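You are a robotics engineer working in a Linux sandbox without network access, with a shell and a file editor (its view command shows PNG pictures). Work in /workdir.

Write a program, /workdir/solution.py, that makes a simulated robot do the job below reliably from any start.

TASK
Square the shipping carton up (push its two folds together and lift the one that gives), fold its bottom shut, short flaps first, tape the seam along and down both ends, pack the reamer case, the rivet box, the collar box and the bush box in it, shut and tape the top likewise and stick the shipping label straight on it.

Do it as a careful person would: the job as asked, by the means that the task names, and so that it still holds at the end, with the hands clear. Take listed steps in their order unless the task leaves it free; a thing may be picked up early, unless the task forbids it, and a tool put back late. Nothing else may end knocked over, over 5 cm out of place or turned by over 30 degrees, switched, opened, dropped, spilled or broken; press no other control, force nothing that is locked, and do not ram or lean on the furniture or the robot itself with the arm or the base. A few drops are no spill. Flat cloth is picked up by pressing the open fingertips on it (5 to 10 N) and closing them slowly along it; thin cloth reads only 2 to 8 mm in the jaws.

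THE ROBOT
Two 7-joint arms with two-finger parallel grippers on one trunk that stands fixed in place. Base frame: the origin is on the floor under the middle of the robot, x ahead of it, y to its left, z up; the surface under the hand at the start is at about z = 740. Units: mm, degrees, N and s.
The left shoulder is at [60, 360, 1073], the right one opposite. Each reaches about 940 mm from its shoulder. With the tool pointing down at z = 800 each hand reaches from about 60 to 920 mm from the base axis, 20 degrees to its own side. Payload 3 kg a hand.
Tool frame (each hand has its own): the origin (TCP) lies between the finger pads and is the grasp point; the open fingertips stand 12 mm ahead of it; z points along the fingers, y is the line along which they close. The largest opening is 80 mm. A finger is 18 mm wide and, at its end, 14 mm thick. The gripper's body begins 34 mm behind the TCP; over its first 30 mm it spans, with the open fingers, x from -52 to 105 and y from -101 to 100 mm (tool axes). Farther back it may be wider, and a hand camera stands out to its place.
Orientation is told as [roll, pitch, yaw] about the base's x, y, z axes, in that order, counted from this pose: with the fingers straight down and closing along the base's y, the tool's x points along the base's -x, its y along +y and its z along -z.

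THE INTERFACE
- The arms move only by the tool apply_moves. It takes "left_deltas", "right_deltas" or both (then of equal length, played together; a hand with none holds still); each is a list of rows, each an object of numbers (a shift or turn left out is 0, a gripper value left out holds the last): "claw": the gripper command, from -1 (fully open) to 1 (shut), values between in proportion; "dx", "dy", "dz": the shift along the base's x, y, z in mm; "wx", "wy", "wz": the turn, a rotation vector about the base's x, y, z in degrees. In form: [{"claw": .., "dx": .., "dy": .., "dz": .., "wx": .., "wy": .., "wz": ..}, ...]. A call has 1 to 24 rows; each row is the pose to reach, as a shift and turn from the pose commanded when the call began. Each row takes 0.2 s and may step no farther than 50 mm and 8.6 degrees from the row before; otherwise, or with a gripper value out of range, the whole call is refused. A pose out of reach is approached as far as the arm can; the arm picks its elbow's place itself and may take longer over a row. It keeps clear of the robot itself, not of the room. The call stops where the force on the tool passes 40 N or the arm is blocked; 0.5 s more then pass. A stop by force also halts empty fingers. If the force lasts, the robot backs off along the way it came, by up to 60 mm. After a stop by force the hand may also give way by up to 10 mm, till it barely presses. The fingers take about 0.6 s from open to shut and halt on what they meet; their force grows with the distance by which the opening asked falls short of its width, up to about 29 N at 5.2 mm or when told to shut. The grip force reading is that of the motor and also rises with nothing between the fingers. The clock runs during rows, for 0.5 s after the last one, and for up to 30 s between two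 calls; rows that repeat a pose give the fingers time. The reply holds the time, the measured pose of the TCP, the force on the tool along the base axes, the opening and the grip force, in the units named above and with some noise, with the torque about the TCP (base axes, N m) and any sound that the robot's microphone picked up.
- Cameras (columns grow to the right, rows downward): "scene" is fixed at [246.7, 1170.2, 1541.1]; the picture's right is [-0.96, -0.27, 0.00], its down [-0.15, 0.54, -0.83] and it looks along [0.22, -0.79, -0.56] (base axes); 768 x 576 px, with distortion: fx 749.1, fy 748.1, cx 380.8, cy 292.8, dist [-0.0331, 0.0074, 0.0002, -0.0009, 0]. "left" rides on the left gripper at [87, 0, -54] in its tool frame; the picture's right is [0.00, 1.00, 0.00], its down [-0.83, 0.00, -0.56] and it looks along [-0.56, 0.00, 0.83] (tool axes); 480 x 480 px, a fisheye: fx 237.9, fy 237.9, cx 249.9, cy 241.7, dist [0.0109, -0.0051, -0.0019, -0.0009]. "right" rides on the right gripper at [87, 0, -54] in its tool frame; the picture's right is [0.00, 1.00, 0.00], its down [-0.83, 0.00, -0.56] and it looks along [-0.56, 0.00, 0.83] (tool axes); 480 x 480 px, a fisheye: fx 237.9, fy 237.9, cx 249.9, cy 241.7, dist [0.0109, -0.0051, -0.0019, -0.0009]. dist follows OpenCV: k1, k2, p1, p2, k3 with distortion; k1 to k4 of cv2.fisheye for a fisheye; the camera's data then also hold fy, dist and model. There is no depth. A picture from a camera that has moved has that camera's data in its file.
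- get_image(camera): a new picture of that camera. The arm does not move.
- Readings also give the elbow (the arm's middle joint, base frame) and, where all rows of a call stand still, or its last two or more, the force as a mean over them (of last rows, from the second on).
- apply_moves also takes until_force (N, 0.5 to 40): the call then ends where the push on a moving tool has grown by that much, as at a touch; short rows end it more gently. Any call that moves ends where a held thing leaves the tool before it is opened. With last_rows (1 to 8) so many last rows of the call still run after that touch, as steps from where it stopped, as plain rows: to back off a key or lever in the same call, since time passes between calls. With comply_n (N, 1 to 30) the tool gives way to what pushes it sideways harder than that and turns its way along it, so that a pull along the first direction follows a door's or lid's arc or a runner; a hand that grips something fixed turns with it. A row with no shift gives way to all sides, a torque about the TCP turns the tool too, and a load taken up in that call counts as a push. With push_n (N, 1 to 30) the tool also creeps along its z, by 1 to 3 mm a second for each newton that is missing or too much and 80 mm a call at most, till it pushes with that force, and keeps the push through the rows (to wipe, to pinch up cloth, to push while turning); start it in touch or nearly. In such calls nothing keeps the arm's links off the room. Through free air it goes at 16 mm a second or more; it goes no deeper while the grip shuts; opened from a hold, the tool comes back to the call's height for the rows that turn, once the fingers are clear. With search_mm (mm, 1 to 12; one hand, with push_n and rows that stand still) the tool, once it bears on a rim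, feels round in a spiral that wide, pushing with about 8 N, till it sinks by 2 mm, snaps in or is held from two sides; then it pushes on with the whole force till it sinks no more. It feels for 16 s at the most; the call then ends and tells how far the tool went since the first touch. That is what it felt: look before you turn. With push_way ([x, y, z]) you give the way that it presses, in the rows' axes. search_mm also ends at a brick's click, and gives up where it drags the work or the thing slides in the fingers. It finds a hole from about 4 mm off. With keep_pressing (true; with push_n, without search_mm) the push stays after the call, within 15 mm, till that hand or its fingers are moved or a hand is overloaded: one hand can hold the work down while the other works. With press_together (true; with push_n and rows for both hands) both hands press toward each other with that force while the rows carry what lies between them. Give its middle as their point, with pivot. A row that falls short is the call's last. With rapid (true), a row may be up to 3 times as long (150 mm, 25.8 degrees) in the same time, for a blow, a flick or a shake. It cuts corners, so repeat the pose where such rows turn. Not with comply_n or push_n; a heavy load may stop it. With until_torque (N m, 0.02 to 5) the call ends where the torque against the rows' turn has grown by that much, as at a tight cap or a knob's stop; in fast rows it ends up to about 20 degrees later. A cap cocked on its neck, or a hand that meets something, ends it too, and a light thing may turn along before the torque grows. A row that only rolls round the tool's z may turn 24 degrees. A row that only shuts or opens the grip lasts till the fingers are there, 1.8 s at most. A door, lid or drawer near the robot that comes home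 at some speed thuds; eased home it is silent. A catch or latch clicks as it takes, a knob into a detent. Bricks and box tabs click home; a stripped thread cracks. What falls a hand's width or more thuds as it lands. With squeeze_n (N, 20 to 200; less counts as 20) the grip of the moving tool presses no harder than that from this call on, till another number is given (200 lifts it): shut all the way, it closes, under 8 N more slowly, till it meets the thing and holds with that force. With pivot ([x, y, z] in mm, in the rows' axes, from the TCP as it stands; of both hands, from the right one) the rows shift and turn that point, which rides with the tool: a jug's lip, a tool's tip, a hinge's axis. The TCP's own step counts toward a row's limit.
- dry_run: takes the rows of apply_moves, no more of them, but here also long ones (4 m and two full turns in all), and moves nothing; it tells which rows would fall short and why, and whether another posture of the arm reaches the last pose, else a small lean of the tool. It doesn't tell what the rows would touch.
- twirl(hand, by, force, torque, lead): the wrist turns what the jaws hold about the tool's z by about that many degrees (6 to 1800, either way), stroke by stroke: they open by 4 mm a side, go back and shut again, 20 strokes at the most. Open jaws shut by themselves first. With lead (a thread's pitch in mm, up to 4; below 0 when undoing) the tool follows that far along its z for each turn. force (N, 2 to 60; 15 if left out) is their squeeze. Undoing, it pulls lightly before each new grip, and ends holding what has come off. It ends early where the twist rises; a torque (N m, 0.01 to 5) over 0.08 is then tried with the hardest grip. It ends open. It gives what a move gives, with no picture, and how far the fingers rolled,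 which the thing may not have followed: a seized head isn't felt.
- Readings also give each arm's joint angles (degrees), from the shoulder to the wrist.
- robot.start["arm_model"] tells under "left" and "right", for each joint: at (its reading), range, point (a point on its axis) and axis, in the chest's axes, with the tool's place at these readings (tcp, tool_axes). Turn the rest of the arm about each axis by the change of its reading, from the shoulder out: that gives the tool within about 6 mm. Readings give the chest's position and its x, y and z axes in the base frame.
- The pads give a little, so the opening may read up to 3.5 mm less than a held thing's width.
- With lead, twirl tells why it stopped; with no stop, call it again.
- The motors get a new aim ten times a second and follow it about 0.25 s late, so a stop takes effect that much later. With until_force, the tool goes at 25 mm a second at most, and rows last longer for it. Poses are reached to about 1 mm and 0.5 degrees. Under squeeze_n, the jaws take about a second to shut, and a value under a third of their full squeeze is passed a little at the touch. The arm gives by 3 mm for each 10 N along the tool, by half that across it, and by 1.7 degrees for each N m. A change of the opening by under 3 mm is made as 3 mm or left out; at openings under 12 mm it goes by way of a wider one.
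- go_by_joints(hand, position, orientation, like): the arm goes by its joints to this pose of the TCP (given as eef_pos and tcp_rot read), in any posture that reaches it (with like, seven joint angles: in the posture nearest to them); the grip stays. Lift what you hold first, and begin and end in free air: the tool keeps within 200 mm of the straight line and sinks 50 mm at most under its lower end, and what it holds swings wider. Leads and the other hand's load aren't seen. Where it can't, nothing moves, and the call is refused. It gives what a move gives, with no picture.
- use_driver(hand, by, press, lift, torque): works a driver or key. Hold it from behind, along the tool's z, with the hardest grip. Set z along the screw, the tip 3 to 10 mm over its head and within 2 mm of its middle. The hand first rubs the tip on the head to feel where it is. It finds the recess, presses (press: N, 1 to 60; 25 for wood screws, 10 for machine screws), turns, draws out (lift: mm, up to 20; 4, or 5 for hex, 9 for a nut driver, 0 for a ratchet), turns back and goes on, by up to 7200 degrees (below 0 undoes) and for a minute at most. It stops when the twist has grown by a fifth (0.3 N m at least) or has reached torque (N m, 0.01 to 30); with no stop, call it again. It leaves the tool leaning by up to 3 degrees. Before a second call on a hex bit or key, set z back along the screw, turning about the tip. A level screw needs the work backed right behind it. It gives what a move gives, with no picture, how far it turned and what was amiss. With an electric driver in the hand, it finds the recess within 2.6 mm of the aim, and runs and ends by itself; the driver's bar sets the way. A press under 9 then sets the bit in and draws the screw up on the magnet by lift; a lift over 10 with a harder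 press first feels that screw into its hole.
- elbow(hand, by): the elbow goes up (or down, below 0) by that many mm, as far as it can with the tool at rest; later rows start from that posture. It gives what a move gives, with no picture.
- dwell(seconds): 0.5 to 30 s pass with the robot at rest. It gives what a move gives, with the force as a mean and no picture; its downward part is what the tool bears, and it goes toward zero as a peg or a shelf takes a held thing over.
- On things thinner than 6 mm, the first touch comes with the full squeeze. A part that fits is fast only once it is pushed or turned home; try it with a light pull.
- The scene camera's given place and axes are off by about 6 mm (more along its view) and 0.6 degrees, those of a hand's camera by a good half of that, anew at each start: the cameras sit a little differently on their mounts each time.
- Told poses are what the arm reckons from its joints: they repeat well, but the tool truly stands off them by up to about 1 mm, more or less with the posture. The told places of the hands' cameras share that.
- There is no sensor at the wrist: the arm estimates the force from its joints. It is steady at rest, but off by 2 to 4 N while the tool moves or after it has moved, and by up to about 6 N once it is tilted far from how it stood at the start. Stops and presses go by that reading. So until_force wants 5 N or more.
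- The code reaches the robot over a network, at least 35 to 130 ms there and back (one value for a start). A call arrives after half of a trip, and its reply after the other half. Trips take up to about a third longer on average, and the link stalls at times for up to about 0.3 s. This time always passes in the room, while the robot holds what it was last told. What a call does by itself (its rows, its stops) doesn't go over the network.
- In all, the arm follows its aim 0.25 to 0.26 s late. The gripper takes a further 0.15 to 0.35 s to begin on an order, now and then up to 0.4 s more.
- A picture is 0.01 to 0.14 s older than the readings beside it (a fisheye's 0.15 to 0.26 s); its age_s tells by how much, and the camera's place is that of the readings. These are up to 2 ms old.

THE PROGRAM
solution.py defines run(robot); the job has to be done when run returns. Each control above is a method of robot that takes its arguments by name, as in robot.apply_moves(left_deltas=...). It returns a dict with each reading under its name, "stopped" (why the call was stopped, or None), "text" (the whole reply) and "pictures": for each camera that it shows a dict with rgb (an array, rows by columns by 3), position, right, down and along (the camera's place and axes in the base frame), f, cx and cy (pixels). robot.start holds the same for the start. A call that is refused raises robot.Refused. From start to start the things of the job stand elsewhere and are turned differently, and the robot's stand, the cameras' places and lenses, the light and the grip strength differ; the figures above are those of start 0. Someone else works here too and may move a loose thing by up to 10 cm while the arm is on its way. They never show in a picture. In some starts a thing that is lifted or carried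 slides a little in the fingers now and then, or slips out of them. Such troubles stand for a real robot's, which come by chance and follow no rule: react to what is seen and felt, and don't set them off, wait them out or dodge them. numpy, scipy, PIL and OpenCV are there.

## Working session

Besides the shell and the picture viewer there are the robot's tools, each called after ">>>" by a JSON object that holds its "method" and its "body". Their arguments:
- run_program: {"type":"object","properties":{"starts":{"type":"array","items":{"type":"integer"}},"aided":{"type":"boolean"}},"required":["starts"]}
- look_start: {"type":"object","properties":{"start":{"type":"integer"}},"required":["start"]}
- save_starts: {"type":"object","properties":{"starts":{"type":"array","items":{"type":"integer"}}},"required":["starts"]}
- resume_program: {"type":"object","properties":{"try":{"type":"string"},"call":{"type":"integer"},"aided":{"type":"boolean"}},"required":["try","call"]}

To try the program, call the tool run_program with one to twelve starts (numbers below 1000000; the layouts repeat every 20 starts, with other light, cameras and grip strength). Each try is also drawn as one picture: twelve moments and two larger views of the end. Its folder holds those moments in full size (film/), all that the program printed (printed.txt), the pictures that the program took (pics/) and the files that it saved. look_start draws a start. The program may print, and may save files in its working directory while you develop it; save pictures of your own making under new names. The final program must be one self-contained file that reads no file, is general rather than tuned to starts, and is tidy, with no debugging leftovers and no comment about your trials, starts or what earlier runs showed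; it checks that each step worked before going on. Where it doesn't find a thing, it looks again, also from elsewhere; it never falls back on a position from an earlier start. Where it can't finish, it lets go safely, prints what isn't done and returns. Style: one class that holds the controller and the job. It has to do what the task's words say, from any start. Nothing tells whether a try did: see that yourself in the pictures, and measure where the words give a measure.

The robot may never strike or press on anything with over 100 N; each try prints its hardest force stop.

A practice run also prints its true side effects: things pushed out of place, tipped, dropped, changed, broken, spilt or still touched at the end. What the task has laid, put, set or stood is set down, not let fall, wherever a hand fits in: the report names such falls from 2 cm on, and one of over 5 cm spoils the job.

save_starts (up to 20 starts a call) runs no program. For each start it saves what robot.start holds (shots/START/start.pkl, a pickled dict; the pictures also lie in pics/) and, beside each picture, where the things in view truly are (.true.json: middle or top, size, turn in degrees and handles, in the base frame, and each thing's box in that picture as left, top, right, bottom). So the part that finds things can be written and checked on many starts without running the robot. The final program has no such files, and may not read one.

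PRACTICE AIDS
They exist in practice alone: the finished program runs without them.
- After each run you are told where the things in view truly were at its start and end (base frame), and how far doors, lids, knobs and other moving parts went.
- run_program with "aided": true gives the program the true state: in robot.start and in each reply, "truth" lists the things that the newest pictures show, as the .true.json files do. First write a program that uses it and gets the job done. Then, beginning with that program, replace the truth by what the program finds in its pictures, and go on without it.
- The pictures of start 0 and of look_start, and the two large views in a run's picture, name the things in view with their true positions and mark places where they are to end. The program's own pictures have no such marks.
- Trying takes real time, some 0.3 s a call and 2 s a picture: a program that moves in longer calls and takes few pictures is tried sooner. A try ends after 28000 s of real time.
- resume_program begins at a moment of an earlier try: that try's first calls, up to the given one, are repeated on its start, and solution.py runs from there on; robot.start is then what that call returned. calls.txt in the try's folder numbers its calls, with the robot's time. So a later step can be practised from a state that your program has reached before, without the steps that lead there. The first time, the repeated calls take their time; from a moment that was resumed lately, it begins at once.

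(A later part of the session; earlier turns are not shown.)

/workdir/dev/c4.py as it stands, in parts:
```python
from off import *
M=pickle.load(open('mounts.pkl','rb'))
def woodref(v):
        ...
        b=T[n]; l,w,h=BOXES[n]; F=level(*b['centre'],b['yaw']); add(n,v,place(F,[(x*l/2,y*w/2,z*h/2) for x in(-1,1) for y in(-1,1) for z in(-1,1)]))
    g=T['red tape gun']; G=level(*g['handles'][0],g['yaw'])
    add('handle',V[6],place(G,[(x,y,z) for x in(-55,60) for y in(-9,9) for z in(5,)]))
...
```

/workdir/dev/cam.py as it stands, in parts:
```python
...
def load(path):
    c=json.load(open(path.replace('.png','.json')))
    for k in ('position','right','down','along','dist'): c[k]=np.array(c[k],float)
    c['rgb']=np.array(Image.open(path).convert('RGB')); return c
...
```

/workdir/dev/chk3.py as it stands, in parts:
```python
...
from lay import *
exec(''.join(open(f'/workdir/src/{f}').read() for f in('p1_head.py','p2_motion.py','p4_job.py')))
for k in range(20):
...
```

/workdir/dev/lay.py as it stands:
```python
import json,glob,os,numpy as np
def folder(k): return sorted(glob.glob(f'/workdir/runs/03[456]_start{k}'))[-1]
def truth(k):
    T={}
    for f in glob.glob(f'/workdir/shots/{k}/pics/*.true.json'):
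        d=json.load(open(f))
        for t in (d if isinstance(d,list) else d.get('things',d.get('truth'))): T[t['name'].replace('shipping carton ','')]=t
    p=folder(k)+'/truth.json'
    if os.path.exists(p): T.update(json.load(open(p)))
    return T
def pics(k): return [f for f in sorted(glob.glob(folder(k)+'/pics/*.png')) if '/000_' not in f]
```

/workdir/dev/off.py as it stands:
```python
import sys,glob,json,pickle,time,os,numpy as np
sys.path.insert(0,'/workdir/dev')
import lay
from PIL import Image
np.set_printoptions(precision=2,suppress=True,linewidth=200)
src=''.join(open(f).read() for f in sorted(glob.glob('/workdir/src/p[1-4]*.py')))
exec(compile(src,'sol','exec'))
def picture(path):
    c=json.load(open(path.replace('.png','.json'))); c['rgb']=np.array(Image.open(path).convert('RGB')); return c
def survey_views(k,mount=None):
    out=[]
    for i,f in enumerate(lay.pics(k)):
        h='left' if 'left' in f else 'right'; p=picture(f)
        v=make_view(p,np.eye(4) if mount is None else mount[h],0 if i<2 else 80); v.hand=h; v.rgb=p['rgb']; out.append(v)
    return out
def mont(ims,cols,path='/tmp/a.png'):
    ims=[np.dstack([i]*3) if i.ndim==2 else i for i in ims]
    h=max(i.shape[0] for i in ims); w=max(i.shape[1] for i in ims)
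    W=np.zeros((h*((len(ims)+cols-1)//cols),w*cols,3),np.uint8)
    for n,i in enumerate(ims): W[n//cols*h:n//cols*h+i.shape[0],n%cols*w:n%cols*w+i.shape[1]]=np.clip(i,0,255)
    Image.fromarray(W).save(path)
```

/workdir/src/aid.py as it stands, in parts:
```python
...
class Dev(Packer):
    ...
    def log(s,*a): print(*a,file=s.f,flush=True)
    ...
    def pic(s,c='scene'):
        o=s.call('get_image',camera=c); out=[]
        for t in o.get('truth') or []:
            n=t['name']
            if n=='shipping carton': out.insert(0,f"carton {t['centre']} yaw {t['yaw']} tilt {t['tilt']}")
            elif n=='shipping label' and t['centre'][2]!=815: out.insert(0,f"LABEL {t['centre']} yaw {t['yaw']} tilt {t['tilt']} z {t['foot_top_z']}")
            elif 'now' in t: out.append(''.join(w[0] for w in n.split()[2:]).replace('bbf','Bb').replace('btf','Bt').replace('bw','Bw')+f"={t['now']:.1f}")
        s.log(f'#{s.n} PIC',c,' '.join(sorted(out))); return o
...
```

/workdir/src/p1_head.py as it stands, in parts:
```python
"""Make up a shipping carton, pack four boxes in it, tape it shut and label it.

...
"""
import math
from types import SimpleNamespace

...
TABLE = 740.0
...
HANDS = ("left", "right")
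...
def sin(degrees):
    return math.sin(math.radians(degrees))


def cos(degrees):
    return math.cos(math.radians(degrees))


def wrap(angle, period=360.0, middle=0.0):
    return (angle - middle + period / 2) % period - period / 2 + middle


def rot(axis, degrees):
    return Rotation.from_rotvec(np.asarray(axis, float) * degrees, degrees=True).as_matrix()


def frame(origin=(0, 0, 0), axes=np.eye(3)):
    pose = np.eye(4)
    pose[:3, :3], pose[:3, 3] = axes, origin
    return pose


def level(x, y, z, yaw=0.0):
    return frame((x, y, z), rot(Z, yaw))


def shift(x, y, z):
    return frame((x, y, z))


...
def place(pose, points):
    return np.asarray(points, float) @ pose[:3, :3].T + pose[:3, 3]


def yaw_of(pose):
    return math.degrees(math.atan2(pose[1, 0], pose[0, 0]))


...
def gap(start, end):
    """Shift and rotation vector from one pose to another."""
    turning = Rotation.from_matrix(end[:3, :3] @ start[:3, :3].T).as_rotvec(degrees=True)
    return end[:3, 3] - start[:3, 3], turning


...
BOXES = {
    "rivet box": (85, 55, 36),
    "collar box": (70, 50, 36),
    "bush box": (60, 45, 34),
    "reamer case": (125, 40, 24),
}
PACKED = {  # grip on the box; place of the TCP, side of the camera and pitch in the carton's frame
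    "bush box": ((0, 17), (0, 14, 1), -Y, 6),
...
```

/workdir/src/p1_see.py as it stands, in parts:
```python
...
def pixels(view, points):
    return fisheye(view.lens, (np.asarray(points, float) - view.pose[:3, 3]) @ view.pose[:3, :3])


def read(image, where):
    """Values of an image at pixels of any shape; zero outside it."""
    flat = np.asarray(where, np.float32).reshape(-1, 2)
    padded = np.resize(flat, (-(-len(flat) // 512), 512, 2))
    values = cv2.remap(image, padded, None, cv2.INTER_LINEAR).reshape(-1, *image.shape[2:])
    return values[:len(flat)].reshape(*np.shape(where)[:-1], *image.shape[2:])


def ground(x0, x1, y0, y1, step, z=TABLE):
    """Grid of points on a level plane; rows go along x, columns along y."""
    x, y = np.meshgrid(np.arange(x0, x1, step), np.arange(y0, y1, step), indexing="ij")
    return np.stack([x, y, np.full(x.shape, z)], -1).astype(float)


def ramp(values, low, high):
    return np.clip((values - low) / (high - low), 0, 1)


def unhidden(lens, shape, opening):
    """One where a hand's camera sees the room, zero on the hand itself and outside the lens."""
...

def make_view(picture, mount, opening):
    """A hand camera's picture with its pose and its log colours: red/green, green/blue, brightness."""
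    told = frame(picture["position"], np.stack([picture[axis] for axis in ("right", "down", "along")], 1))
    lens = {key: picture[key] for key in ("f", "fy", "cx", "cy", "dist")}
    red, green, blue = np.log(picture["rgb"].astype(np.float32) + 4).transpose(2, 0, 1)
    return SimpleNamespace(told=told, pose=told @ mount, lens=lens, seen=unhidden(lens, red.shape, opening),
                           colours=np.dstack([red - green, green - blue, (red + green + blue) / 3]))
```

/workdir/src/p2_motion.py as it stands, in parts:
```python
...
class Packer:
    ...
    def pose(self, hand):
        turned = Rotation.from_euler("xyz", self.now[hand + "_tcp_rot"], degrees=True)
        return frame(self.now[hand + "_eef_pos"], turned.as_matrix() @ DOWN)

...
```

View /tmp/a.png

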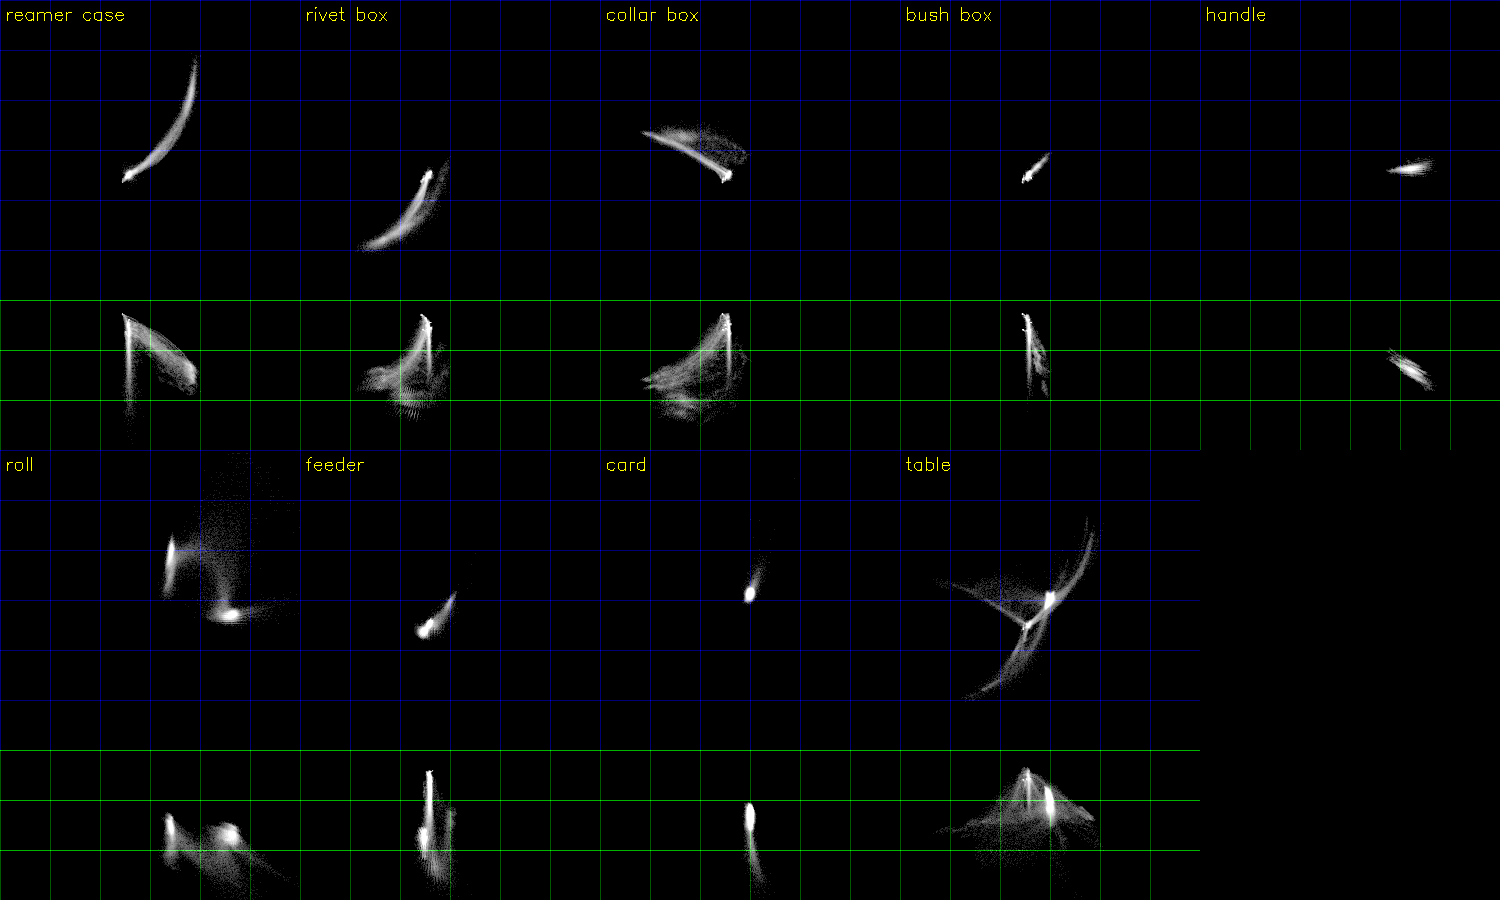

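```bash
cd /workdir/src; python3 - <<'EOF'
s=open('p1_see.py').read()
s=s[:s.index('def make_view')]
s+='''def make_view(picture, opening):
    """A hand camera's picture with its pose and its log colours: red/green, green/blue, brightness."""
    told = frame(picture["position"], np.stack([picture[axis] for axis in ("right", "down", "along")], 1))
    lens = {key: picture[key] for key in ("f", "fy", "cx", "cy", "dist")}
    red, green, blue = np.log(picture["rgb"].astype(np.float32) + 4).transpose(2, 0, 1)
    return SimpleNamespace(told=told, pose=told, lens=lens, seen=unhidden(lens, red.shape, opening),
                           colours=np.dstack([red - green, green - blue, (red + green + blue) / 3]))


def wood_colour(view):
    """Colour of the table in a view from above; the card on it is a little greener."""
    colours = read(view.colours, pixels(view, ground(380, 620, -450, 450, 5))).reshape(-1, 3)
    colours = colours[(np.abs(colours[:, :2] - (0.22, 0.3)) < 0.2).all(1)]
    redness = colours[:, 0] - 0.6 * colours[:, 1]
    return np.median(colours[redness > np.percentile(redness, 40)], 0)


def classify(colours):
    """Maps from 0 to 1 of what the pixels show, given their colours relative to the table's."""
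    u, v, light = colours.transpose(2, 0, 1)
    cool, red = ramp(-u - v, 0.18, 0.38), ramp(u - v, 0.3, 0.5)
    blue, green = ramp(-v, 0.38, 0.5), np.minimum(ramp(-u, 0.25, 0.4), ramp(v, -0.2, -0.1))
    orange = np.minimum(ramp(u, 0.12, 0.26), ramp(v, 0.03, 0.15))
    thing, pale = np.maximum.reduce([cool, red, orange]), cool * (1 - np.maximum(blue, green))
    greener = cv2.GaussianBlur(0.6 * v - u, (0, 0), 1)
    return {"thing": thing, "red": red, "blue": blue, "green": green, "orange": orange, "pale": pale,
            "white": pale * ramp(light, -0.6, 0), "dark": ramp(-light, 0.5, 1),
            "card": (1 - thing) * ramp(greener, 0.006, 0.03), "wood": (1 - thing) * ramp(-greener, -0.03, -0.006)}


def chart(views, kinds, heights, window, step=2.0):
    """Map over the table: +0.5 where the views show one of the kinds at all heights, -0.5 where not."""
    grid = ground(*window, step)
    total = weight = 1e-6
    for view in views:
        image = np.minimum(sum(view.kinds[kind] for kind in kinds), 1) - 0.5
        where = [pixels(view, grid + height * Z) for height in heights]
        share = (np.min([read(view.seen, spots) for spots in where], 0)
                 * (300 / np.linalg.norm(grid - view.pose[:3, 3], axis=2)) ** 4)
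        total = total + share * np.min([read(image, spots) for spots in where], 0)
        weight = weight + share
    values = cv2.GaussianBlur((total / (weight + 1e-3)).astype(np.float32), (0, 0), 1.2)
    return lambda points: read(values, (points[..., ::-1] - grid[0, 0, 1::-1]) / step)


def laid(trials, points):
    """Points of a pattern, laid out at each trial of x, y and yaw."""
    pattern = np.asarray(points, float).view(complex)[:, 0]
    spots = (trials[:, :1] + 1j * trials[:, 1:2]) + np.exp(1j * np.radians(trials[:, 2:3])) * pattern
    return spots[..., None].view(float)


def border(x0, x1, y0, y1, grown=0.0, spacing=12):
    """Points along the sides of a rectangle, moved outward by grown."""
    xs, ys = (np.linspace(a + 4, b - 4, round((b - a) / spacing) + 1) for a, b in ((x0, x1), (y0, y1)))
    return np.array([(x, y) for x in xs for y in (y0 - grown, y1 + grown)]
                    + [(x, y) for y in ys for x in (x0 - grown, x1 + grown)])


def circle(x, y, radius):
    return np.array([(x + radius * cos(angle), y + radius * sin(angle)) for angle in range(0, 360, 15)])


def search(score, start, reach, step, rounds=4):
    """The best trial and its score on a grid round start, refined in rounds."""
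    best, reach, step = (np.array(values, float) for values in (start, reach, step))
    for _ in range(rounds):
        axes = [middle + size * np.arange(-count, count + 1)
                for middle, size, count in zip(best, step, np.ceil(reach / step - 1e-6))]
        trials = np.stack(np.meshgrid(*axes), -1).reshape(-1, len(best))
        scores = np.concatenate([score(part) for part in np.array_split(trials, len(trials) // 2000 + 1)])
        best, reach, step = trials[scores.argmax()], 1.2 * step * (reach > 0), step / 2.5
    return best, scores.max()


def match(terms, window, yaw, yaw_reach, step=5, yaw_step=10, rounds=4):
    """Best x, y, yaw in a window for terms of weight, chart and pattern, and the score there."""
    def score(trials):
        return sum(weight * values(laid(trials, pattern)).mean(1) for weight, values, pattern in terms)

    x0, x1, y0, y1 = window
    return search(score, ((x0 + x1) / 2, (y0 + y1) / 2, yaw), ((x1 - x0) / 2, (y1 - y0) / 2, yaw_reach),
                  (step, step, yaw_step), rounds)


def around(point, reach):
    return np.array([point[0] - reach, point[0] + reach, point[1] - reach, point[1] + reach])


def widened(window, margin):
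    return np.add(window, (-margin, margin, -margin, margin))


def features(view):
    """Rays to the marks that a view shows on the table, their looks and whether they lie on wood."""
    grid = ground(200, 950, -650, 650, 1.25, TABLE + 10)
    where = pixels(view, grid)
    grey = read(view.colours[..., 2], where)
    grey = 128 + 220 * (cv2.GaussianBlur(grey, (0, 0), 0.8) - cv2.GaussianBlur(grey, (0, 0), 12))
    usable = (read(view.seen, where) > 0.99) & (np.linalg.norm(grid - view.pose[:3, 3], axis=2) < 750)
    keys, looks = cv2.SIFT_create(2500, contrastThreshold=0.01).detectAndCompute(
        np.clip(grey, 0, 255).astype(np.uint8), cv2.erode(usable.astype(np.uint8), np.ones((9, 9))))
    spots = np.array([key.pt for key in keys])
    rays = (read(grid.astype(np.float32), spots) - view.pose[:3, 3]) @ view.pose[:3, :3]
    wood = read(cv2.blur(read(view.kinds["wood"], where), (21, 21)), spots) > 0.8
    return rays / np.linalg.norm(rays, axis=1, keepdims=True), looks, wood


def meet(first, first_rays, second, second_rays):
    """By how many pixels the rays from two camera poses miss each other, and at what height."""
    a, b = first_rays @ first[:3, :3].T, second_rays @ second[:3, :3].T
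    normal, base = np.cross(a, b), second[:3, 3] - first[:3, 3]
    size = np.linalg.norm(normal, axis=1) + 1e-9
    along_a, along_b = ((np.cross(base, ray) * normal).sum(1) / size ** 2 for ray in (b, a))
    return 240 * (normal @ base) / size / np.hypot(along_a, along_b), first[2, 3] + along_a * a[:, 2]


def true_mounts(views):
    """Small corrections of the cameras' told poses that make their views agree with each other."""
    pairs = []
    for (one, marks), (other, others) in itertools.combinations([(view, features(view)) for view in views], 2):
        a, b = np.array([(best.queryIdx, best.trainIdx) for best, second
                         in cv2.BFMatcher().knnMatch(marks[1], others[1], 2)
                         if best.distance < 0.85 * second.distance], int).reshape(-1, 2).T
        miss, height = meet(one.told, marks[0][a], other.told, others[0][b])
        fits = (np.abs(miss) < 8) & (np.abs(height - TABLE - 35) < 65)
        pairs.append((one, marks[0][a[fits]], other, others[0][b[fits]], marks[2][a[fits]]))

    def mounts(values):
        return {hand: frame(3 * part[:3], rot(part[3:], 0.35)) for hand, part in zip(HANDS, values.reshape(2, 6))}

    def misfit(values):
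        mount, parts = mounts(values), [1.5 * values]
        for one, rays, other, others, wood in pairs:
            miss, height = meet(one.told @ mount[one.hand], rays, other.told @ mount[other.hand], others)
            parts += [miss, 0.25 * (height[wood] - TABLE)]
        return np.concatenate(parts)

    values = np.zeros(12)
    for scale in (2, 0.8, 0.4):
        values = least_squares(misfit, values, loss="cauchy", f_scale=scale).x
    return mounts(values)


def locate_box(views, name, window, size, floor=0.0):
    """Pose of the top of a box that lies with the given size, and how well it fits, up to 1."""
    length, width, height = size
    outline, colour = (-length / 2, length / 2, -width / 2, width / 2), COLOURS[name]
    area, heights = widened(window, 80), (floor + 1, floor + height)
    step = 3 if window[1] - window[0] > 300 else 1.5
    own, thing = (chart(views, kinds, heights, area, step) for kinds in ({"pale", colour}, ["thing"]))
    terms = [(0.6, own, border(*outline, -3)), (0.4, own, border(*outline, -10, 20)), (-1, thing, border(*outline, 3))]
    if colour != "pale":
        terms.append((0.3, chart(views, [colour], heights[1:], area, step), border(*outline, -3, 20)))
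    (x, y, yaw), score = match(terms, window, 0, 85)
    return level(x, y, TABLE + floor + height, yaw), score


def locate_gun(views, window, side=1):
    """Pose of the tape gun, with its roll to that side of the handle, and how well it fits."""
    area = widened(window, 200)
    handle, hub = (chart(views, ["red"], heights, area) for heights in ((22, 36), (58,)))
    terms = [(0.5, handle, border(-60, 60, -11, 11, -3)), (-0.5, handle, border(-60, 60, -11, 11, 3)),
             (0.5, hub, circle(131, 25 * side, 33)), (-0.5, hub, circle(131, 25 * side, 41))]
    (x, y, yaw), score = match(terms, window, 0, 178, 7, 5, 5)
    return level(x, y, TABLE + 29, yaw), score


def locate_label(views, window):
    """Pose of the label on its feeder, x pointing away from the end that stands out."""
    area = widened(window, 110)
    white, dark = (chart(views, [kind], [75], area, 1.5) for kind in ("white", "dark"))
    terms = [(0.8, white, border(-57, 57, -38, 38, -3)), (-0.8, white, border(-57, 57, -38, 38, 3)),
             (0.3, dark, border(-33, 85, -60, 60, -7))]
    (x, y, yaw), score = match(terms, window, 0, 80, 5, 8)
    return level(x, y, TABLE + 75, yaw), score


def locate_flat(views, window):
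    """Pose of the flat carton; the dark slots between its flaps tell which way round it lies."""
    area = widened(window, 230)
    card, dark = chart(views, ["card"], [7], area, 2.5), chart(views, ["dark"], [10], area, 2.5)
    terms = [(0.5 * side, card, border(-180, 180, -126, 126, -side * grown, 25)) for side in (-1, 1) for grown in (4, 12)]
    (x, y, yaw), score = match(terms, window, -90, 88, 10, 5, 5)
    slots = [(x, y) for x in range(-34, -25, 2) for y in range(-120, 121, 8) if abs(y) > 58]
    yaw += 180 * dark(laid(np.array([(x, y, yaw), (x, y, yaw + 180)]), slots)).mean(1).argmax()
    return level(x, y, TABLE, yaw) @ shift(-75, 0, 0), score


def locate_leaflet(views):
    """Middle of the line on which the leaning leaflet stands."""
    window = (600, 900, -150, 200)
    base, face = (chart(views, ["thing"], [height], widened(window, 260), 3) for height in (0, 40))
    along, ends = np.linspace(-200, 200, 21), np.array([-1, 1])
    terms = [(0.6, base, [(5, y) for y in along]), (-0.6, base, [(-5, y) for y in along]),
             (0.2, face, [(29, y) for y in 204 * ends]), (-0.2, face, [(22, y) for y in 217 * ends]),
             (0.2, base, [(6, y) for y in 204 * ends]), (-0.2, base, [(4, y) for y in 217 * ends])]
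    (x, y, yaw), score = match(terms, window, 0, 24, 6, 2)
    return level(x, y, TABLE, yaw), score


def table_edges(views, leaflet):
    """The x of the table's near edge and the y of its left edge."""
    grid = ground(120, leaflet[0, 3] - 30, -400, 750, 4)
    top = chart(views, ["thing"], [0], (100, 900, -420, 770), 4)(grid[..., :2]) < 0
    near = np.argmax(np.cumsum(0.5 - top[:, :180].mean(1))) + 1
    left = np.argmax(np.cumsum(top[near:].mean(0) - 0.5))
    return grid[near, 0, 0], grid[0, left, 1]
'''
open('p1_see.py','w').write(s)
s=open('p1_head.py').read()
s=s.replace('import math\n','import itertools\nimport math\n').replace('PACKED = {','COLOURS = {"rivet box": "blue", "collar box": "green", "bush box": "pale", "reamer case": "orange"}\nPACKED = {')
open('p1_head.py','w').write(s)
s=open('../dev/off.py').read()
i,j=s.index('def survey_views'),s.index('def mont')
s=s[:i]+'''def survey_views(k,mount=None):
    out=[]; wood={}
    for i,f in enumerate(lay.pics(k)):
        h='left' if 'left' in f else 'right'; p=picture(f)
        v=make_view(p,0 if i<2 else 80); v.hand=h; v.rgb=p['rgb']; out.append(v)
        if h not in wood: wood[h]=wood_colour(v)
        v.colours-=wood[h]; v.kinds=classify(v.colours)
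        if mount: v.pose=v.told@mount[h]
    return out
'''+s[j:]
open('../dev/off.py','w').write(s)
EOF
cd ../dev; cat > c5.py <<'EOF'
from off import *
out={}
for k in range(20):
    V=survey_views(k); out[k]=M=true_mounts(V[:6])
    print(k,*[np.r_[gap(np.eye(4),M[h])] for h in HANDS])
pickle.dump(out,open('mounts.pkl','wb'))
EOF
python3 c5.py
cat > c6.py <<'EOF'
from off import *
M=pickle.load(open('mounts.pkl','rb'))
def err(F,p,yaw,per=180): return f"{F[0,3]-p[0]:+.0f},{F[1,3]-p[1]:+.0f},{wrap(yaw_of(F)-yaw,per):+.0f}"
def one(k):
    T=lay.truth(k); V=survey_views(k,M[k]); S=V[:6]; s=f'{k:2}'; t0=time.time()
    L,sc=locate_leaflet(S)
    if 'leaflet' in T: l=T['leaflet']; R=level(*l['centre'][:2],740,l['yaw']+90)@shift(-l['size'][1]/2,0,0); s+=f" leaf {err(L,R[:,3],yaw_of(R))} {sc:.2f}"
    near,left=table_edges(S,L); s+=f' E{near:.0f},{left:.0f}'
    F,sc=locate_flat(S,(near+100,750,-300,350)); c=T['shipping carton']; s+=f" flat {err(F,c['centre'],c['yaw'],360)} {sc:.2f}"
    F,sc=locate_gun(S,(near+20,650,-620,-150)); g=T['red tape gun']; s+=f" gun {err(F,g['handles'][0],g['yaw'],360)} {sc:.2f}"
    F,sc=locate_label(S,(520,900,-560,-120)); l=T['shipping label']; s+=f" lab {err(F,l['centre'],l['yaw']+90,360)} {sc:.2f}"
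    for n in BOXES:
        F,sc=locate_box(S,n,(near,L[0,3]+20,-250,left),BOXES[n]); s+=f" {n[:3]} {err(F,T[n]['centre'],T[n]['yaw']) if n in T else '?'} {sc:.2f}"
    return s.replace(' 0.',' .')+f' {time.time()-t0:.0f}s'
from multiprocessing import Pool
cv2.setNumThreads(1)
with Pool(2) as p:
    for s in p.imap(one,range(20)): print(s)
EOF
python3 c6.py
```

```text
0 [-0.06  2.2  -3.18  0.12 -0.09  0.07] [-0.78  4.84 -1.74  0.01  0.16 -0.12]
1 [-2.27 -2.55  4.09  0.02  0.41 -0.49] [-0.74  0.32  1.29  0.14 -0.35  0.13]
2 [0.47 3.62 0.64 0.   0.32 0.46] [ 0.88 -1.5  -0.95  0.04  0.22 -0.08]
3 [-1.61  2.    1.19 -0.14 -0.03  0.13] [ 3.2   0.84 -2.8  -0.08  0.53 -0.22]
4 [ 0.41 -3.95 -3.92  0.15 -0.36 -0.06] [-2.25  1.34 -3.46 -0.66 -0.09  0.2 ]
5 [ 2.43  0.54 -0.17  0.41  0.36 -0.3 ] [ 1.3   1.11  0.07  0.02 -0.03 -0.63]
6 [-1.76 -3.59 -6.16 -0.28  0.31  0.39] [-0.04  0.1   2.83 -0.26  0.09  0.21]
7 [ 0.25 -2.43 -2.75 -0.13  0.11  0.39] [-3.39 -2.63  1.08  0.08 -0.03 -0.13]
8 [ 0.46 -2.45 -1.26  0.03 -0.01 -0.01] [-2.68  2.43  3.55 -0.41  0.05 -0.28]
9 [ 0.95  2.8   0.51 -0.3   0.17 -0.21] [ 2.74  2.31 -4.5  -0.43 -0.18 -0.1 ]
10 [ 2.16  0.18 -8.61  0.11 -0.37 -0.04] [ -0.25   5.23 -11.06  -0.01   0.04   0.15]
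11 [-0.52  1.22 -2.25  0.1   0.08  0.11] [-2.25  1.02  6.37 -0.27  0.09 -0.12]
12 [ 0.7   1.58 -2.36 -0.23  0.    0.  ] [ 0.56  0.88  2.88 -0.38 -0.22 -0.03]
13 [ 3.75  2.64 -3.04 -0.08 -0.01 -0.05] [-0.3   0.4  -2.27 -0.15 -0.17  0.25]
14 [ 0.27 -0.58  0.3  -0.03  0.77 -0.34] [ 1.79 -0.31  0.49 -0.21  0.11  0.02]
15 [-1.66  0.13 -0.21 -0.32  0.28 -0.04] [-1.86 -1.22 -1.34 -0.03  0.23  0.07]
16 [-1.34  1.55 -1.18 -0.18  0.01 -0.05] [ 1.93  2.48 -1.35  0.3  -0.09 -0.16]
17 [-1.1  -1.72 -2.2  -0.69  0.07 -0.06] [-0.79  0.18  3.88 -0.01  0.32 -0.22]
18 [-4.36 -0.72  7.77 -0.04  0.17 -0.02] [ 1.88  7.32 -1.58 -0.14  0.23  0.03]
19 [-2.3   2.46  4.27 -0.25  0.23 -0.3 ] [ 0.85 -2.78 -3.02 -0.43  0.31  0.01]
 0 leaf +8,-0,+0 .66 E368,612 flat +2,-2,+0 .63 gun +0,-1,+1 .71 lab +2,-0,+0 .51 riv +1,-2,-0 .47 col +2,-1,-1 .60 bus +1,+0,+1 .50 rea -0,-2,-1 .28 5s
 1 leaf +3,+2,+0 .69 E208,616 flat -1,+1,-0 .71 gun -1,+1,+1 .70 lab +0,+2,+0 .58 riv +1,+1,-1 .54 col -0,+1,-1 .54 bus -0,+3,-2 .33 rea +1,-1,-1 .36 5s
 2 leaf +2,+2,-0 .68 E312,464 flat -3,-1,+0 .66 gun -3,-0,+2 .61 lab -4,-1,-0 .41 riv -3,+0,-0 .54 col -2,-0,-1 .53 bus -3,+0,-2 .54 rea +0,-2,-1 .37 4s
 3 leaf +2,+2,-0 .68 E208,516 flat -1,+2,-0 .69 gun -1,+1,+2 .66 lab -1,+2,+0 .60 riv -1,+1,-1 .62 col -3,+1,+0 .45 bus +1,+2,-1 .55 rea -2,+2,-1 .38 5smultiprocessing.pool.RemoteTraceback: 
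"""
Traceback (most recent call last):
  File "/workdir/dev/c6.py", line 10, in one
    F,sc=locate_gun(S,(near+20,650,-620,-150)); g=T['red tape gun']; s+=f" gun {err(F,g['handles'][0],g['yaw'],360)} {sc:.2f}"
                                                  ~^^^^^^^^^^^^^^^^
KeyError: 'red tape gun'
"""

The above exception was the direct cause of the following exception:

Traceback (most recent call last):
  File "/workdir/dev/c6.py", line 18, in <module>
    for s in p.imap(one,range(20)): print(s)
             ~~~~~~^^^^^^^^^^^^^^^
KeyError: 'red tape gun'
```

```bash
cd /workdir/dev; cat > c6.py <<'EOF'
from off import *
M=pickle.load(open('mounts.pkl','rb'))
def err(F,p,yaw,per=180): return f"{F[0,3]-p[0]:+.0f},{F[1,3]-p[1]:+.0f},{wrap(yaw_of(F)-yaw,per):+.0f}"
def one(k):
    T=lay.truth(k); V=survey_views(k,M[k]); S=V[:6]; s=f'{k:2}'; t0=time.time(); h='  '; H=len(V)>12
    def e(F,n,key='centre',d=0,per=360):
        if n not in T: return '?'
        p=T[n][key]; return err(F,p if key=='centre' else p[0],T[n]['yaw']+d,per)
    L,sc=locate_leaflet(S)
    if 'leaflet' in T: l=T['leaflet']; R=level(*l['centre'][:2],740,l['yaw']+90)@shift(-l['size'][1]/2,0,0); s+=f" leaf {err(L,R[:,3],yaw_of(R))} {sc:.2f}"
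    near,left=table_edges(S,L); s+=f' E{near:.0f},{left:.0f}'
    F,sc=locate_flat(S,(near+100,750,-300,350)); s+=f" flat {e(F,'shipping carton')} {sc:.2f}"
    if H: F,sc=locate_flat([V[8]],around(place(F,(75,0,0)),110)); h+=f" flat {e(F,'shipping carton')} {sc:.2f}"
    F,sc=locate_gun(S,(near+20,650,-620,-150)); s+=f" gun {e(F,'red tape gun','handles')} {sc:.2f}"
    if H: F,sc=locate_gun([V[6]],around(F[:,3],110)); h+=f" gun {e(F,'red tape gun','handles')} {sc:.2f}"
    F,sc=locate_label(S,(520,900,-560,-120)); s+=f" lab {e(F,'shipping label',d=90)} {sc:.2f}"
    if H: F,sc=locate_label([V[7]],around(F[:,3],110)); h+=f" lab {e(F,'shipping label',d=90)} {sc:.2f}"
    for i,n in enumerate(('reamer case','rivet box','collar box','bush box')):
        F,sc=locate_box(S,n,(near,L[0,3]+20,-250,left),BOXES[n]); s+=f" {n[:3]} {e(F,n,per=180)} {sc:.2f}"
        if H: F,sc=locate_box([V[9+i]],n,around(F[:,3],110),BOXES[n]); h+=f" {n[:3]} {e(F,n,per=180)} {sc:.2f}"
    return (s+'\n'+' '*28+h).replace(' 0.',' .').replace('+0','0').replace('-0','0').replace('+','')
from multiprocessing import Pool
cv2.setNumThreads(1)
with Pool(2) as p:
    for s in p.imap(one,range(20)): print(s)
EOF
python3 c6.py
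```

```text
 0 leaf 8,0,0 .66 E368,612 flat 2,-2,0 .63 gun 0,-1,1 .71 lab 2,0,0 .51 rea 0,-2,-1 .28 riv 1,-2,0 .47 col 2,-1,-1 .60 bus 1,0,1 .50
                               flat 1,-1,1 .57 gun 0,-2,0 .73 lab 4,-1,0 .58 rea 2,-1,-1 .68 riv 2,0,0 .96 col 4,-2,0 .83 bus 2,0,0 .81
 1 leaf 3,2,0 .69 E208,616 flat -1,1,0 .71 gun -1,1,1 .70 lab 0,2,0 .58 rea 1,-1,-1 .36 riv 1,1,-1 .54 col 0,1,-1 .54 bus 0,3,-2 .33
                               flat 1,1,0 .66 gun -2,2,1 .72 lab 1,2,0 .64 rea -1,1,-1 .68 riv 0,1,0 .90 col 0,1,0 .94 bus 1,1,0 .76
 2 leaf 2,2,0 .68 E312,464 flat -3,-1,0 .66 gun -3,0,2 .61 lab -4,-1,0 .41 rea 0,-2,-1 .37 riv -3,0,0 .54 col -2,0,-1 .53 bus -3,0,-2 .54
                               flat -3,-4,1 .66 gun -5,0,1 .71 lab -1,-1,0 .61 rea -2,1,0 .44 riv -1,0,0 .84 col -1,-1,0 .72 bus -2,-1,0 .81
 3 leaf 2,2,0 .68 E208,516 flat -1,2,0 .69 gun -1,1,2 .66 lab -1,2,0 .60 rea -2,2,-1 .38 riv -1,1,-1 .62 col -3,1,0 .45 bus 1,2,-1 .55
                               flat 1,-2,0 .64 gun -4,1,0 .72 lab 0,0,0 .59 rea -2,3,-1 .58 riv 0,2,-1 .91 col -1,1,0 .72 bus 0,1,0 .81
 4 E316,464 flat 2,-1,0 .67 gun ? .52 lab 1,-1,0 .57 rea 1,-3,0 .37 riv 0,-2,-1 .50 col 1,-2,0 .54 bus -2,-2,2 .50
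                              
 5 leaf 5,2,0 .53 E364,416 flat 0,0,0 .58 gun -2,2,2 .56 lab 1,2,0 .39 rea -1,4,-1 .31 riv -1,0,1 .56 col -1,2,1 .57 bus -4,1,1 .48
                               flat 0,-1,0 .60 gun -2,1,1 .72 lab 1,1,0 .67 rea -3,2,-1 .63 riv 0,2,1 .96 col -1,2,0 .91 bus -1,-1,1 .77
 6 leaf 4,-3,0 .59 E260,464 flat -2,-1,0 .65 gun -2,0,2 .56 lab -1,0,0 .39 rea -3,-2,-1 .36 riv -2,0,0 .54 col -1,0,0 .63 bus -1,0,-1 .50
                               flat -2,-2,0 .58 gun -5,0,0 .73 lab -1,0,0 .53 rea -1,0,-1 .68 riv -1,0,0 .93 col -1,0,0 .97 bus -1,1,-1 .63
 7 E316,412 flat 1,-2,0 .45 gun ? .51 lab 0,-1,0 .29 rea -3,-4,-1 .34 riv 0,-1,0 .58 col 0,-1,0 .47 bus 2,-2,-2 .56
                              
 8 leaf 3,0,0 .68 E212,564 flat 1,-2,0 .69 gun 2,-2,2 .66 lab 1,-1,0 .54 rea -1,1,1 .33 riv -1,0,0 .48 col -1,-1,0 .56 bus -1,-2,-2 .49
                               flat 3,-2,0 .69 gun -3,-2,1 .72 lab 1,-1,0 .62 rea 0,0,0 .61 riv 1,-1,0 .86 col -1,-1,0 .95 bus -1,-2,0 .74
 9 leaf 8,6,0 .59 E316,468 flat 2,3,0 .63 gun 1,2,2 .61 lab 4,3,1 .37 rea 2,-1,0 .31 riv 1,2,1 .59 col 1,2,0 .58 bus -1,2,-2 .47
                               flat 3,0,0 .69 gun 1,2,1 .74 lab 3,3,0 .63 rea 2,2,-1 .65 riv 1,1,0 .94 col 1,1,0 .88 bus 2,1,0 .80
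10 leaf 4,0,0 .69 E312,568 flat -2,-1,0 .67 gun -2,-1,2 .66 lab 0,0,0 .39 rea -3,0,1 .19 riv -3,0,0 .55 col -1,0,1 .58 bus -4,1,2 .49
                               flat 0,-4,0 .65 gun -3,0,0 .74 lab 0,-1,0 .54 rea -1,3,0 .65 riv -1,1,0 .87 col -1,-1,1 .86 bus -1,0,0 .72
11 leaf 8,-1,0 .54 E364,464 flat 3,-1,1 .55 gun -1,1,2 .52 lab 3,-1,0 .35 rea 1,1,1 .32 riv 1,-1,0 .55 col 2,0,2 .57 bus 3,-2,-1 .46
                               flat 1,-2,0 .57 gun -1,0,1 .73 lab 3,-1,0 .57 rea 2,1,1 .65 riv 1,-1,0 .94 col 2,-1,0 .84 bus 2,-1,-1 .73
12 E316,412 flat 1,-2,1 .61 gun ? .53 lab 3,-1,1 .35 rea 0,-1,0 .30 riv 1,-2,0 .56 col 1,-2,0 .57 bus 465,4,85 .31
                              
13 leaf 4,-1,0 .74 E212,516 flat 1,-2,0 .69 gun 1,-2,1 .69 lab 1,-2,0 .55 rea -1,0,0 .34 riv 0,-1,0 .59 col 1,-1,-1 .52 bus -1,-1,-2 .44
                               flat 0,-2,0 .64 gun -1,-2,0 .73 lab 2,-2,0 .55 rea 0,-1,0 .71 riv 1,-1,0 .95 col 1,-2,0 .96 bus 2,-2,-1 .74
14 leaf 1,0,0 .71 E208,468 flat -2,-1,0 .59 gun -1,-1,2 .66 lab -1,-1,0 .53 rea -1,-1,-1 .40 riv -1,0,-1 .60 col -3,0,0 .55 bus -6,0,0 .37
                               flat -2,-2,0 .58 gun -4,-1,0 .73 lab 0,-2,0 .54 rea -1,-1,-1 .69 riv -2,0,-1 .88 col -3,0,0 .96 bus -4,-2,1 .71
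15 leaf 5,1,0 .69 E212,516 flat 1,-1,0 .67 gun 2,-2,2 .64 lab 2,-1,0 .53 rea 2,1,-1 .32 riv 1,-2,0 .58 col 0,-1,0 .57 bus 1,-1,0 .53
                               flat 2,-3,0 .71 gun -1,0,0 .71 lab 2,-1,0 .64 rea 2,0,0 .65 riv 2,-2,0 .94 col 0,-2,0 .90 bus 1,-1,0 .77
16 leaf 7,-3,0 .58 E316,464 flat 2,-1,0 .67 gun 0,0,2 .58 lab 1,0,0 .47 rea 1,0,1 .25 riv 2,-1,0 .56 col 2,-1,-1 .56 bus 0,-1,0 .46
                               flat 2,-2,0 .70 gun -1,0,0 .73 lab 3,0,0 .57 rea 3,-1,1 .45 riv 2,-1,0 .95 col 2,-1,-1 .90 bus 2,-2,0 .79
17 leaf 3,-1,0 .71 E208,416 flat 1,-2,0 .62 gun 2,0,2 .58 lab 2,-1,0 .46 rea 2,1,-1 .31 riv 1,-1,0 .55 col 0,0,0 .59 bus 0,0,0 .56
                               flat 1,-1,1 .62 gun -2,-1,1 .73 lab 1,-1,0 .59 rea 2,0,0 .66 riv 0,0,0 .95 col -1,0,0 .94 bus 0,0,0 .80
18 leaf 5,0,0 .75 E212,464 flat 2,1,0 .74 gun 2,0,2 .64 lab 2,0,0 .45 rea 2,1,1 .30 riv 2,1,0 .59 col 3,0,1 .41 bus 1,0,1 .56
                               flat 2,-1,1 .77 gun -1,1,1 .71 lab 2,0,0 .57 rea 3,1,0 .56 riv 2,0,1 .94 col 2,0,0 .87 bus 2,0,-1 .76
19 leaf 5,-1,0 .70 E264,512 flat 0,0,0 .70 gun 2,-1,2 .66 lab 1,-1,0 .43 rea 3,-3,-1 .31 riv 1,-1,1 .53 col 2,-1,-2 .49 bus 0,-1,0 .36
                               flat 1,-3,0 .60 gun -2,0,1 .71 lab 2,-2,0 .56 rea 2,-2,0 .45 riv 0,-1,0 .95 col 1,-1,-1 .95 bus 0,-2,1 .83
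```

```bash
cd /workdir/dev; cat > c7.py <<'EOF'
from off import *
M=pickle.load(open('mounts.pkl','rb'))
ims=[]
for k in (12,10):
    V=survey_views(k,M[k]); T=lay.truth(k); print(T['bush box']['centre'],T['reamer case']['centre'])
    ims+= [V[0].rgb,V[2].rgb]
    G=ground(180,900,-150,570,1.5)[...,:2]
    ims.append(255*(.5+chart(V[:6],['thing'],(1,34),(150,950,-300,700),3)(G)))
    ims.append(255*(.5+chart(V[:6],['pale','orange'],(1,24),(150,950,-300,700),3)(G)))
mont(ims,4)
for k in (16,6,2,9):
    V=survey_views(k,M[k]); T=lay.truth(k)
    for n in ('rivet box','collar box'):
        s=''
        for i,v in enumerate(V):
            F,sc=locate_box([v],n,around(T[n]['centre'],15),BOXES[n])
            if sc>.65: s+=f' {i}:{(F[:2,3]-T[n]["centre"][:2]).round(1)}'
        print(k,n,s)
EOF
python3 c7.py
```

```text
[352.0, -13.0, 757.0] [460.0, 307.0, 752.0]
[425.0, 373.0, 757.0] [553.0, 458.0, 752.0]
16 rivet box  0:[ 1.5 -0.3] 2:[ 1.5 -1.7] 4:[ 2.  -0.3] 10:[ 1.7 -0.8] 11:[2.7 0.3] 12:[ 1.7 -0.8]
16 collar box  0:[ 1.5 -1.5] 2:[ 1.7 -1.2] 4:[ 1.5 -0.8] 10:[ 1.2 -0.5] 11:[ 1.7 -0.5]
6 rivet box  0:[-2.  -0.3] 1:[-1.2  1.7] 2:[-2.  -0.8] 4:[-2.3  0.3] 8:[-1.2  2.3] 10:[-1.2  0.3] 12:[-0.5  1.2]
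6 collar box  0:[-1.2  0. ] 2:[-0.8  0.3] 4:[-0.8  0.3] 9:[-0.5  0.8] 11:[-0.8  0. ] 12:[-1.5  0.3]
2 rivet box  0:[-1.7 -0.3] 1:[-2.   0.3] 2:[-1.7  0.5] 4:[-3.   0.5] 8:[-1.7  0.8] 10:[-1.2  0.3] 11:[-1.2  0. ] 12:[-2.7  0.5]
2 collar box  0:[-1.2 -1.1] 4:[-2.  0.] 8:[-2.2  1. ] 9:[-2.3  0.5] 11:[-1.8 -0.8]
9 rivet box  0:[1.2 1.7] 2:[1.2 1.5] 4:[1.5 3. ] 10:[1.2 1.2] 11:[1.5 1.5] 12:[2.3 2. ]
9 collar box  0:[1.5 2. ] 2:[0.9 1.7] 4:[1.5 2.7] 9:[1.5 3.3] 10:[1.1 1.2] 11:[1.2 1.2] 12:[2.3 2. ]
```

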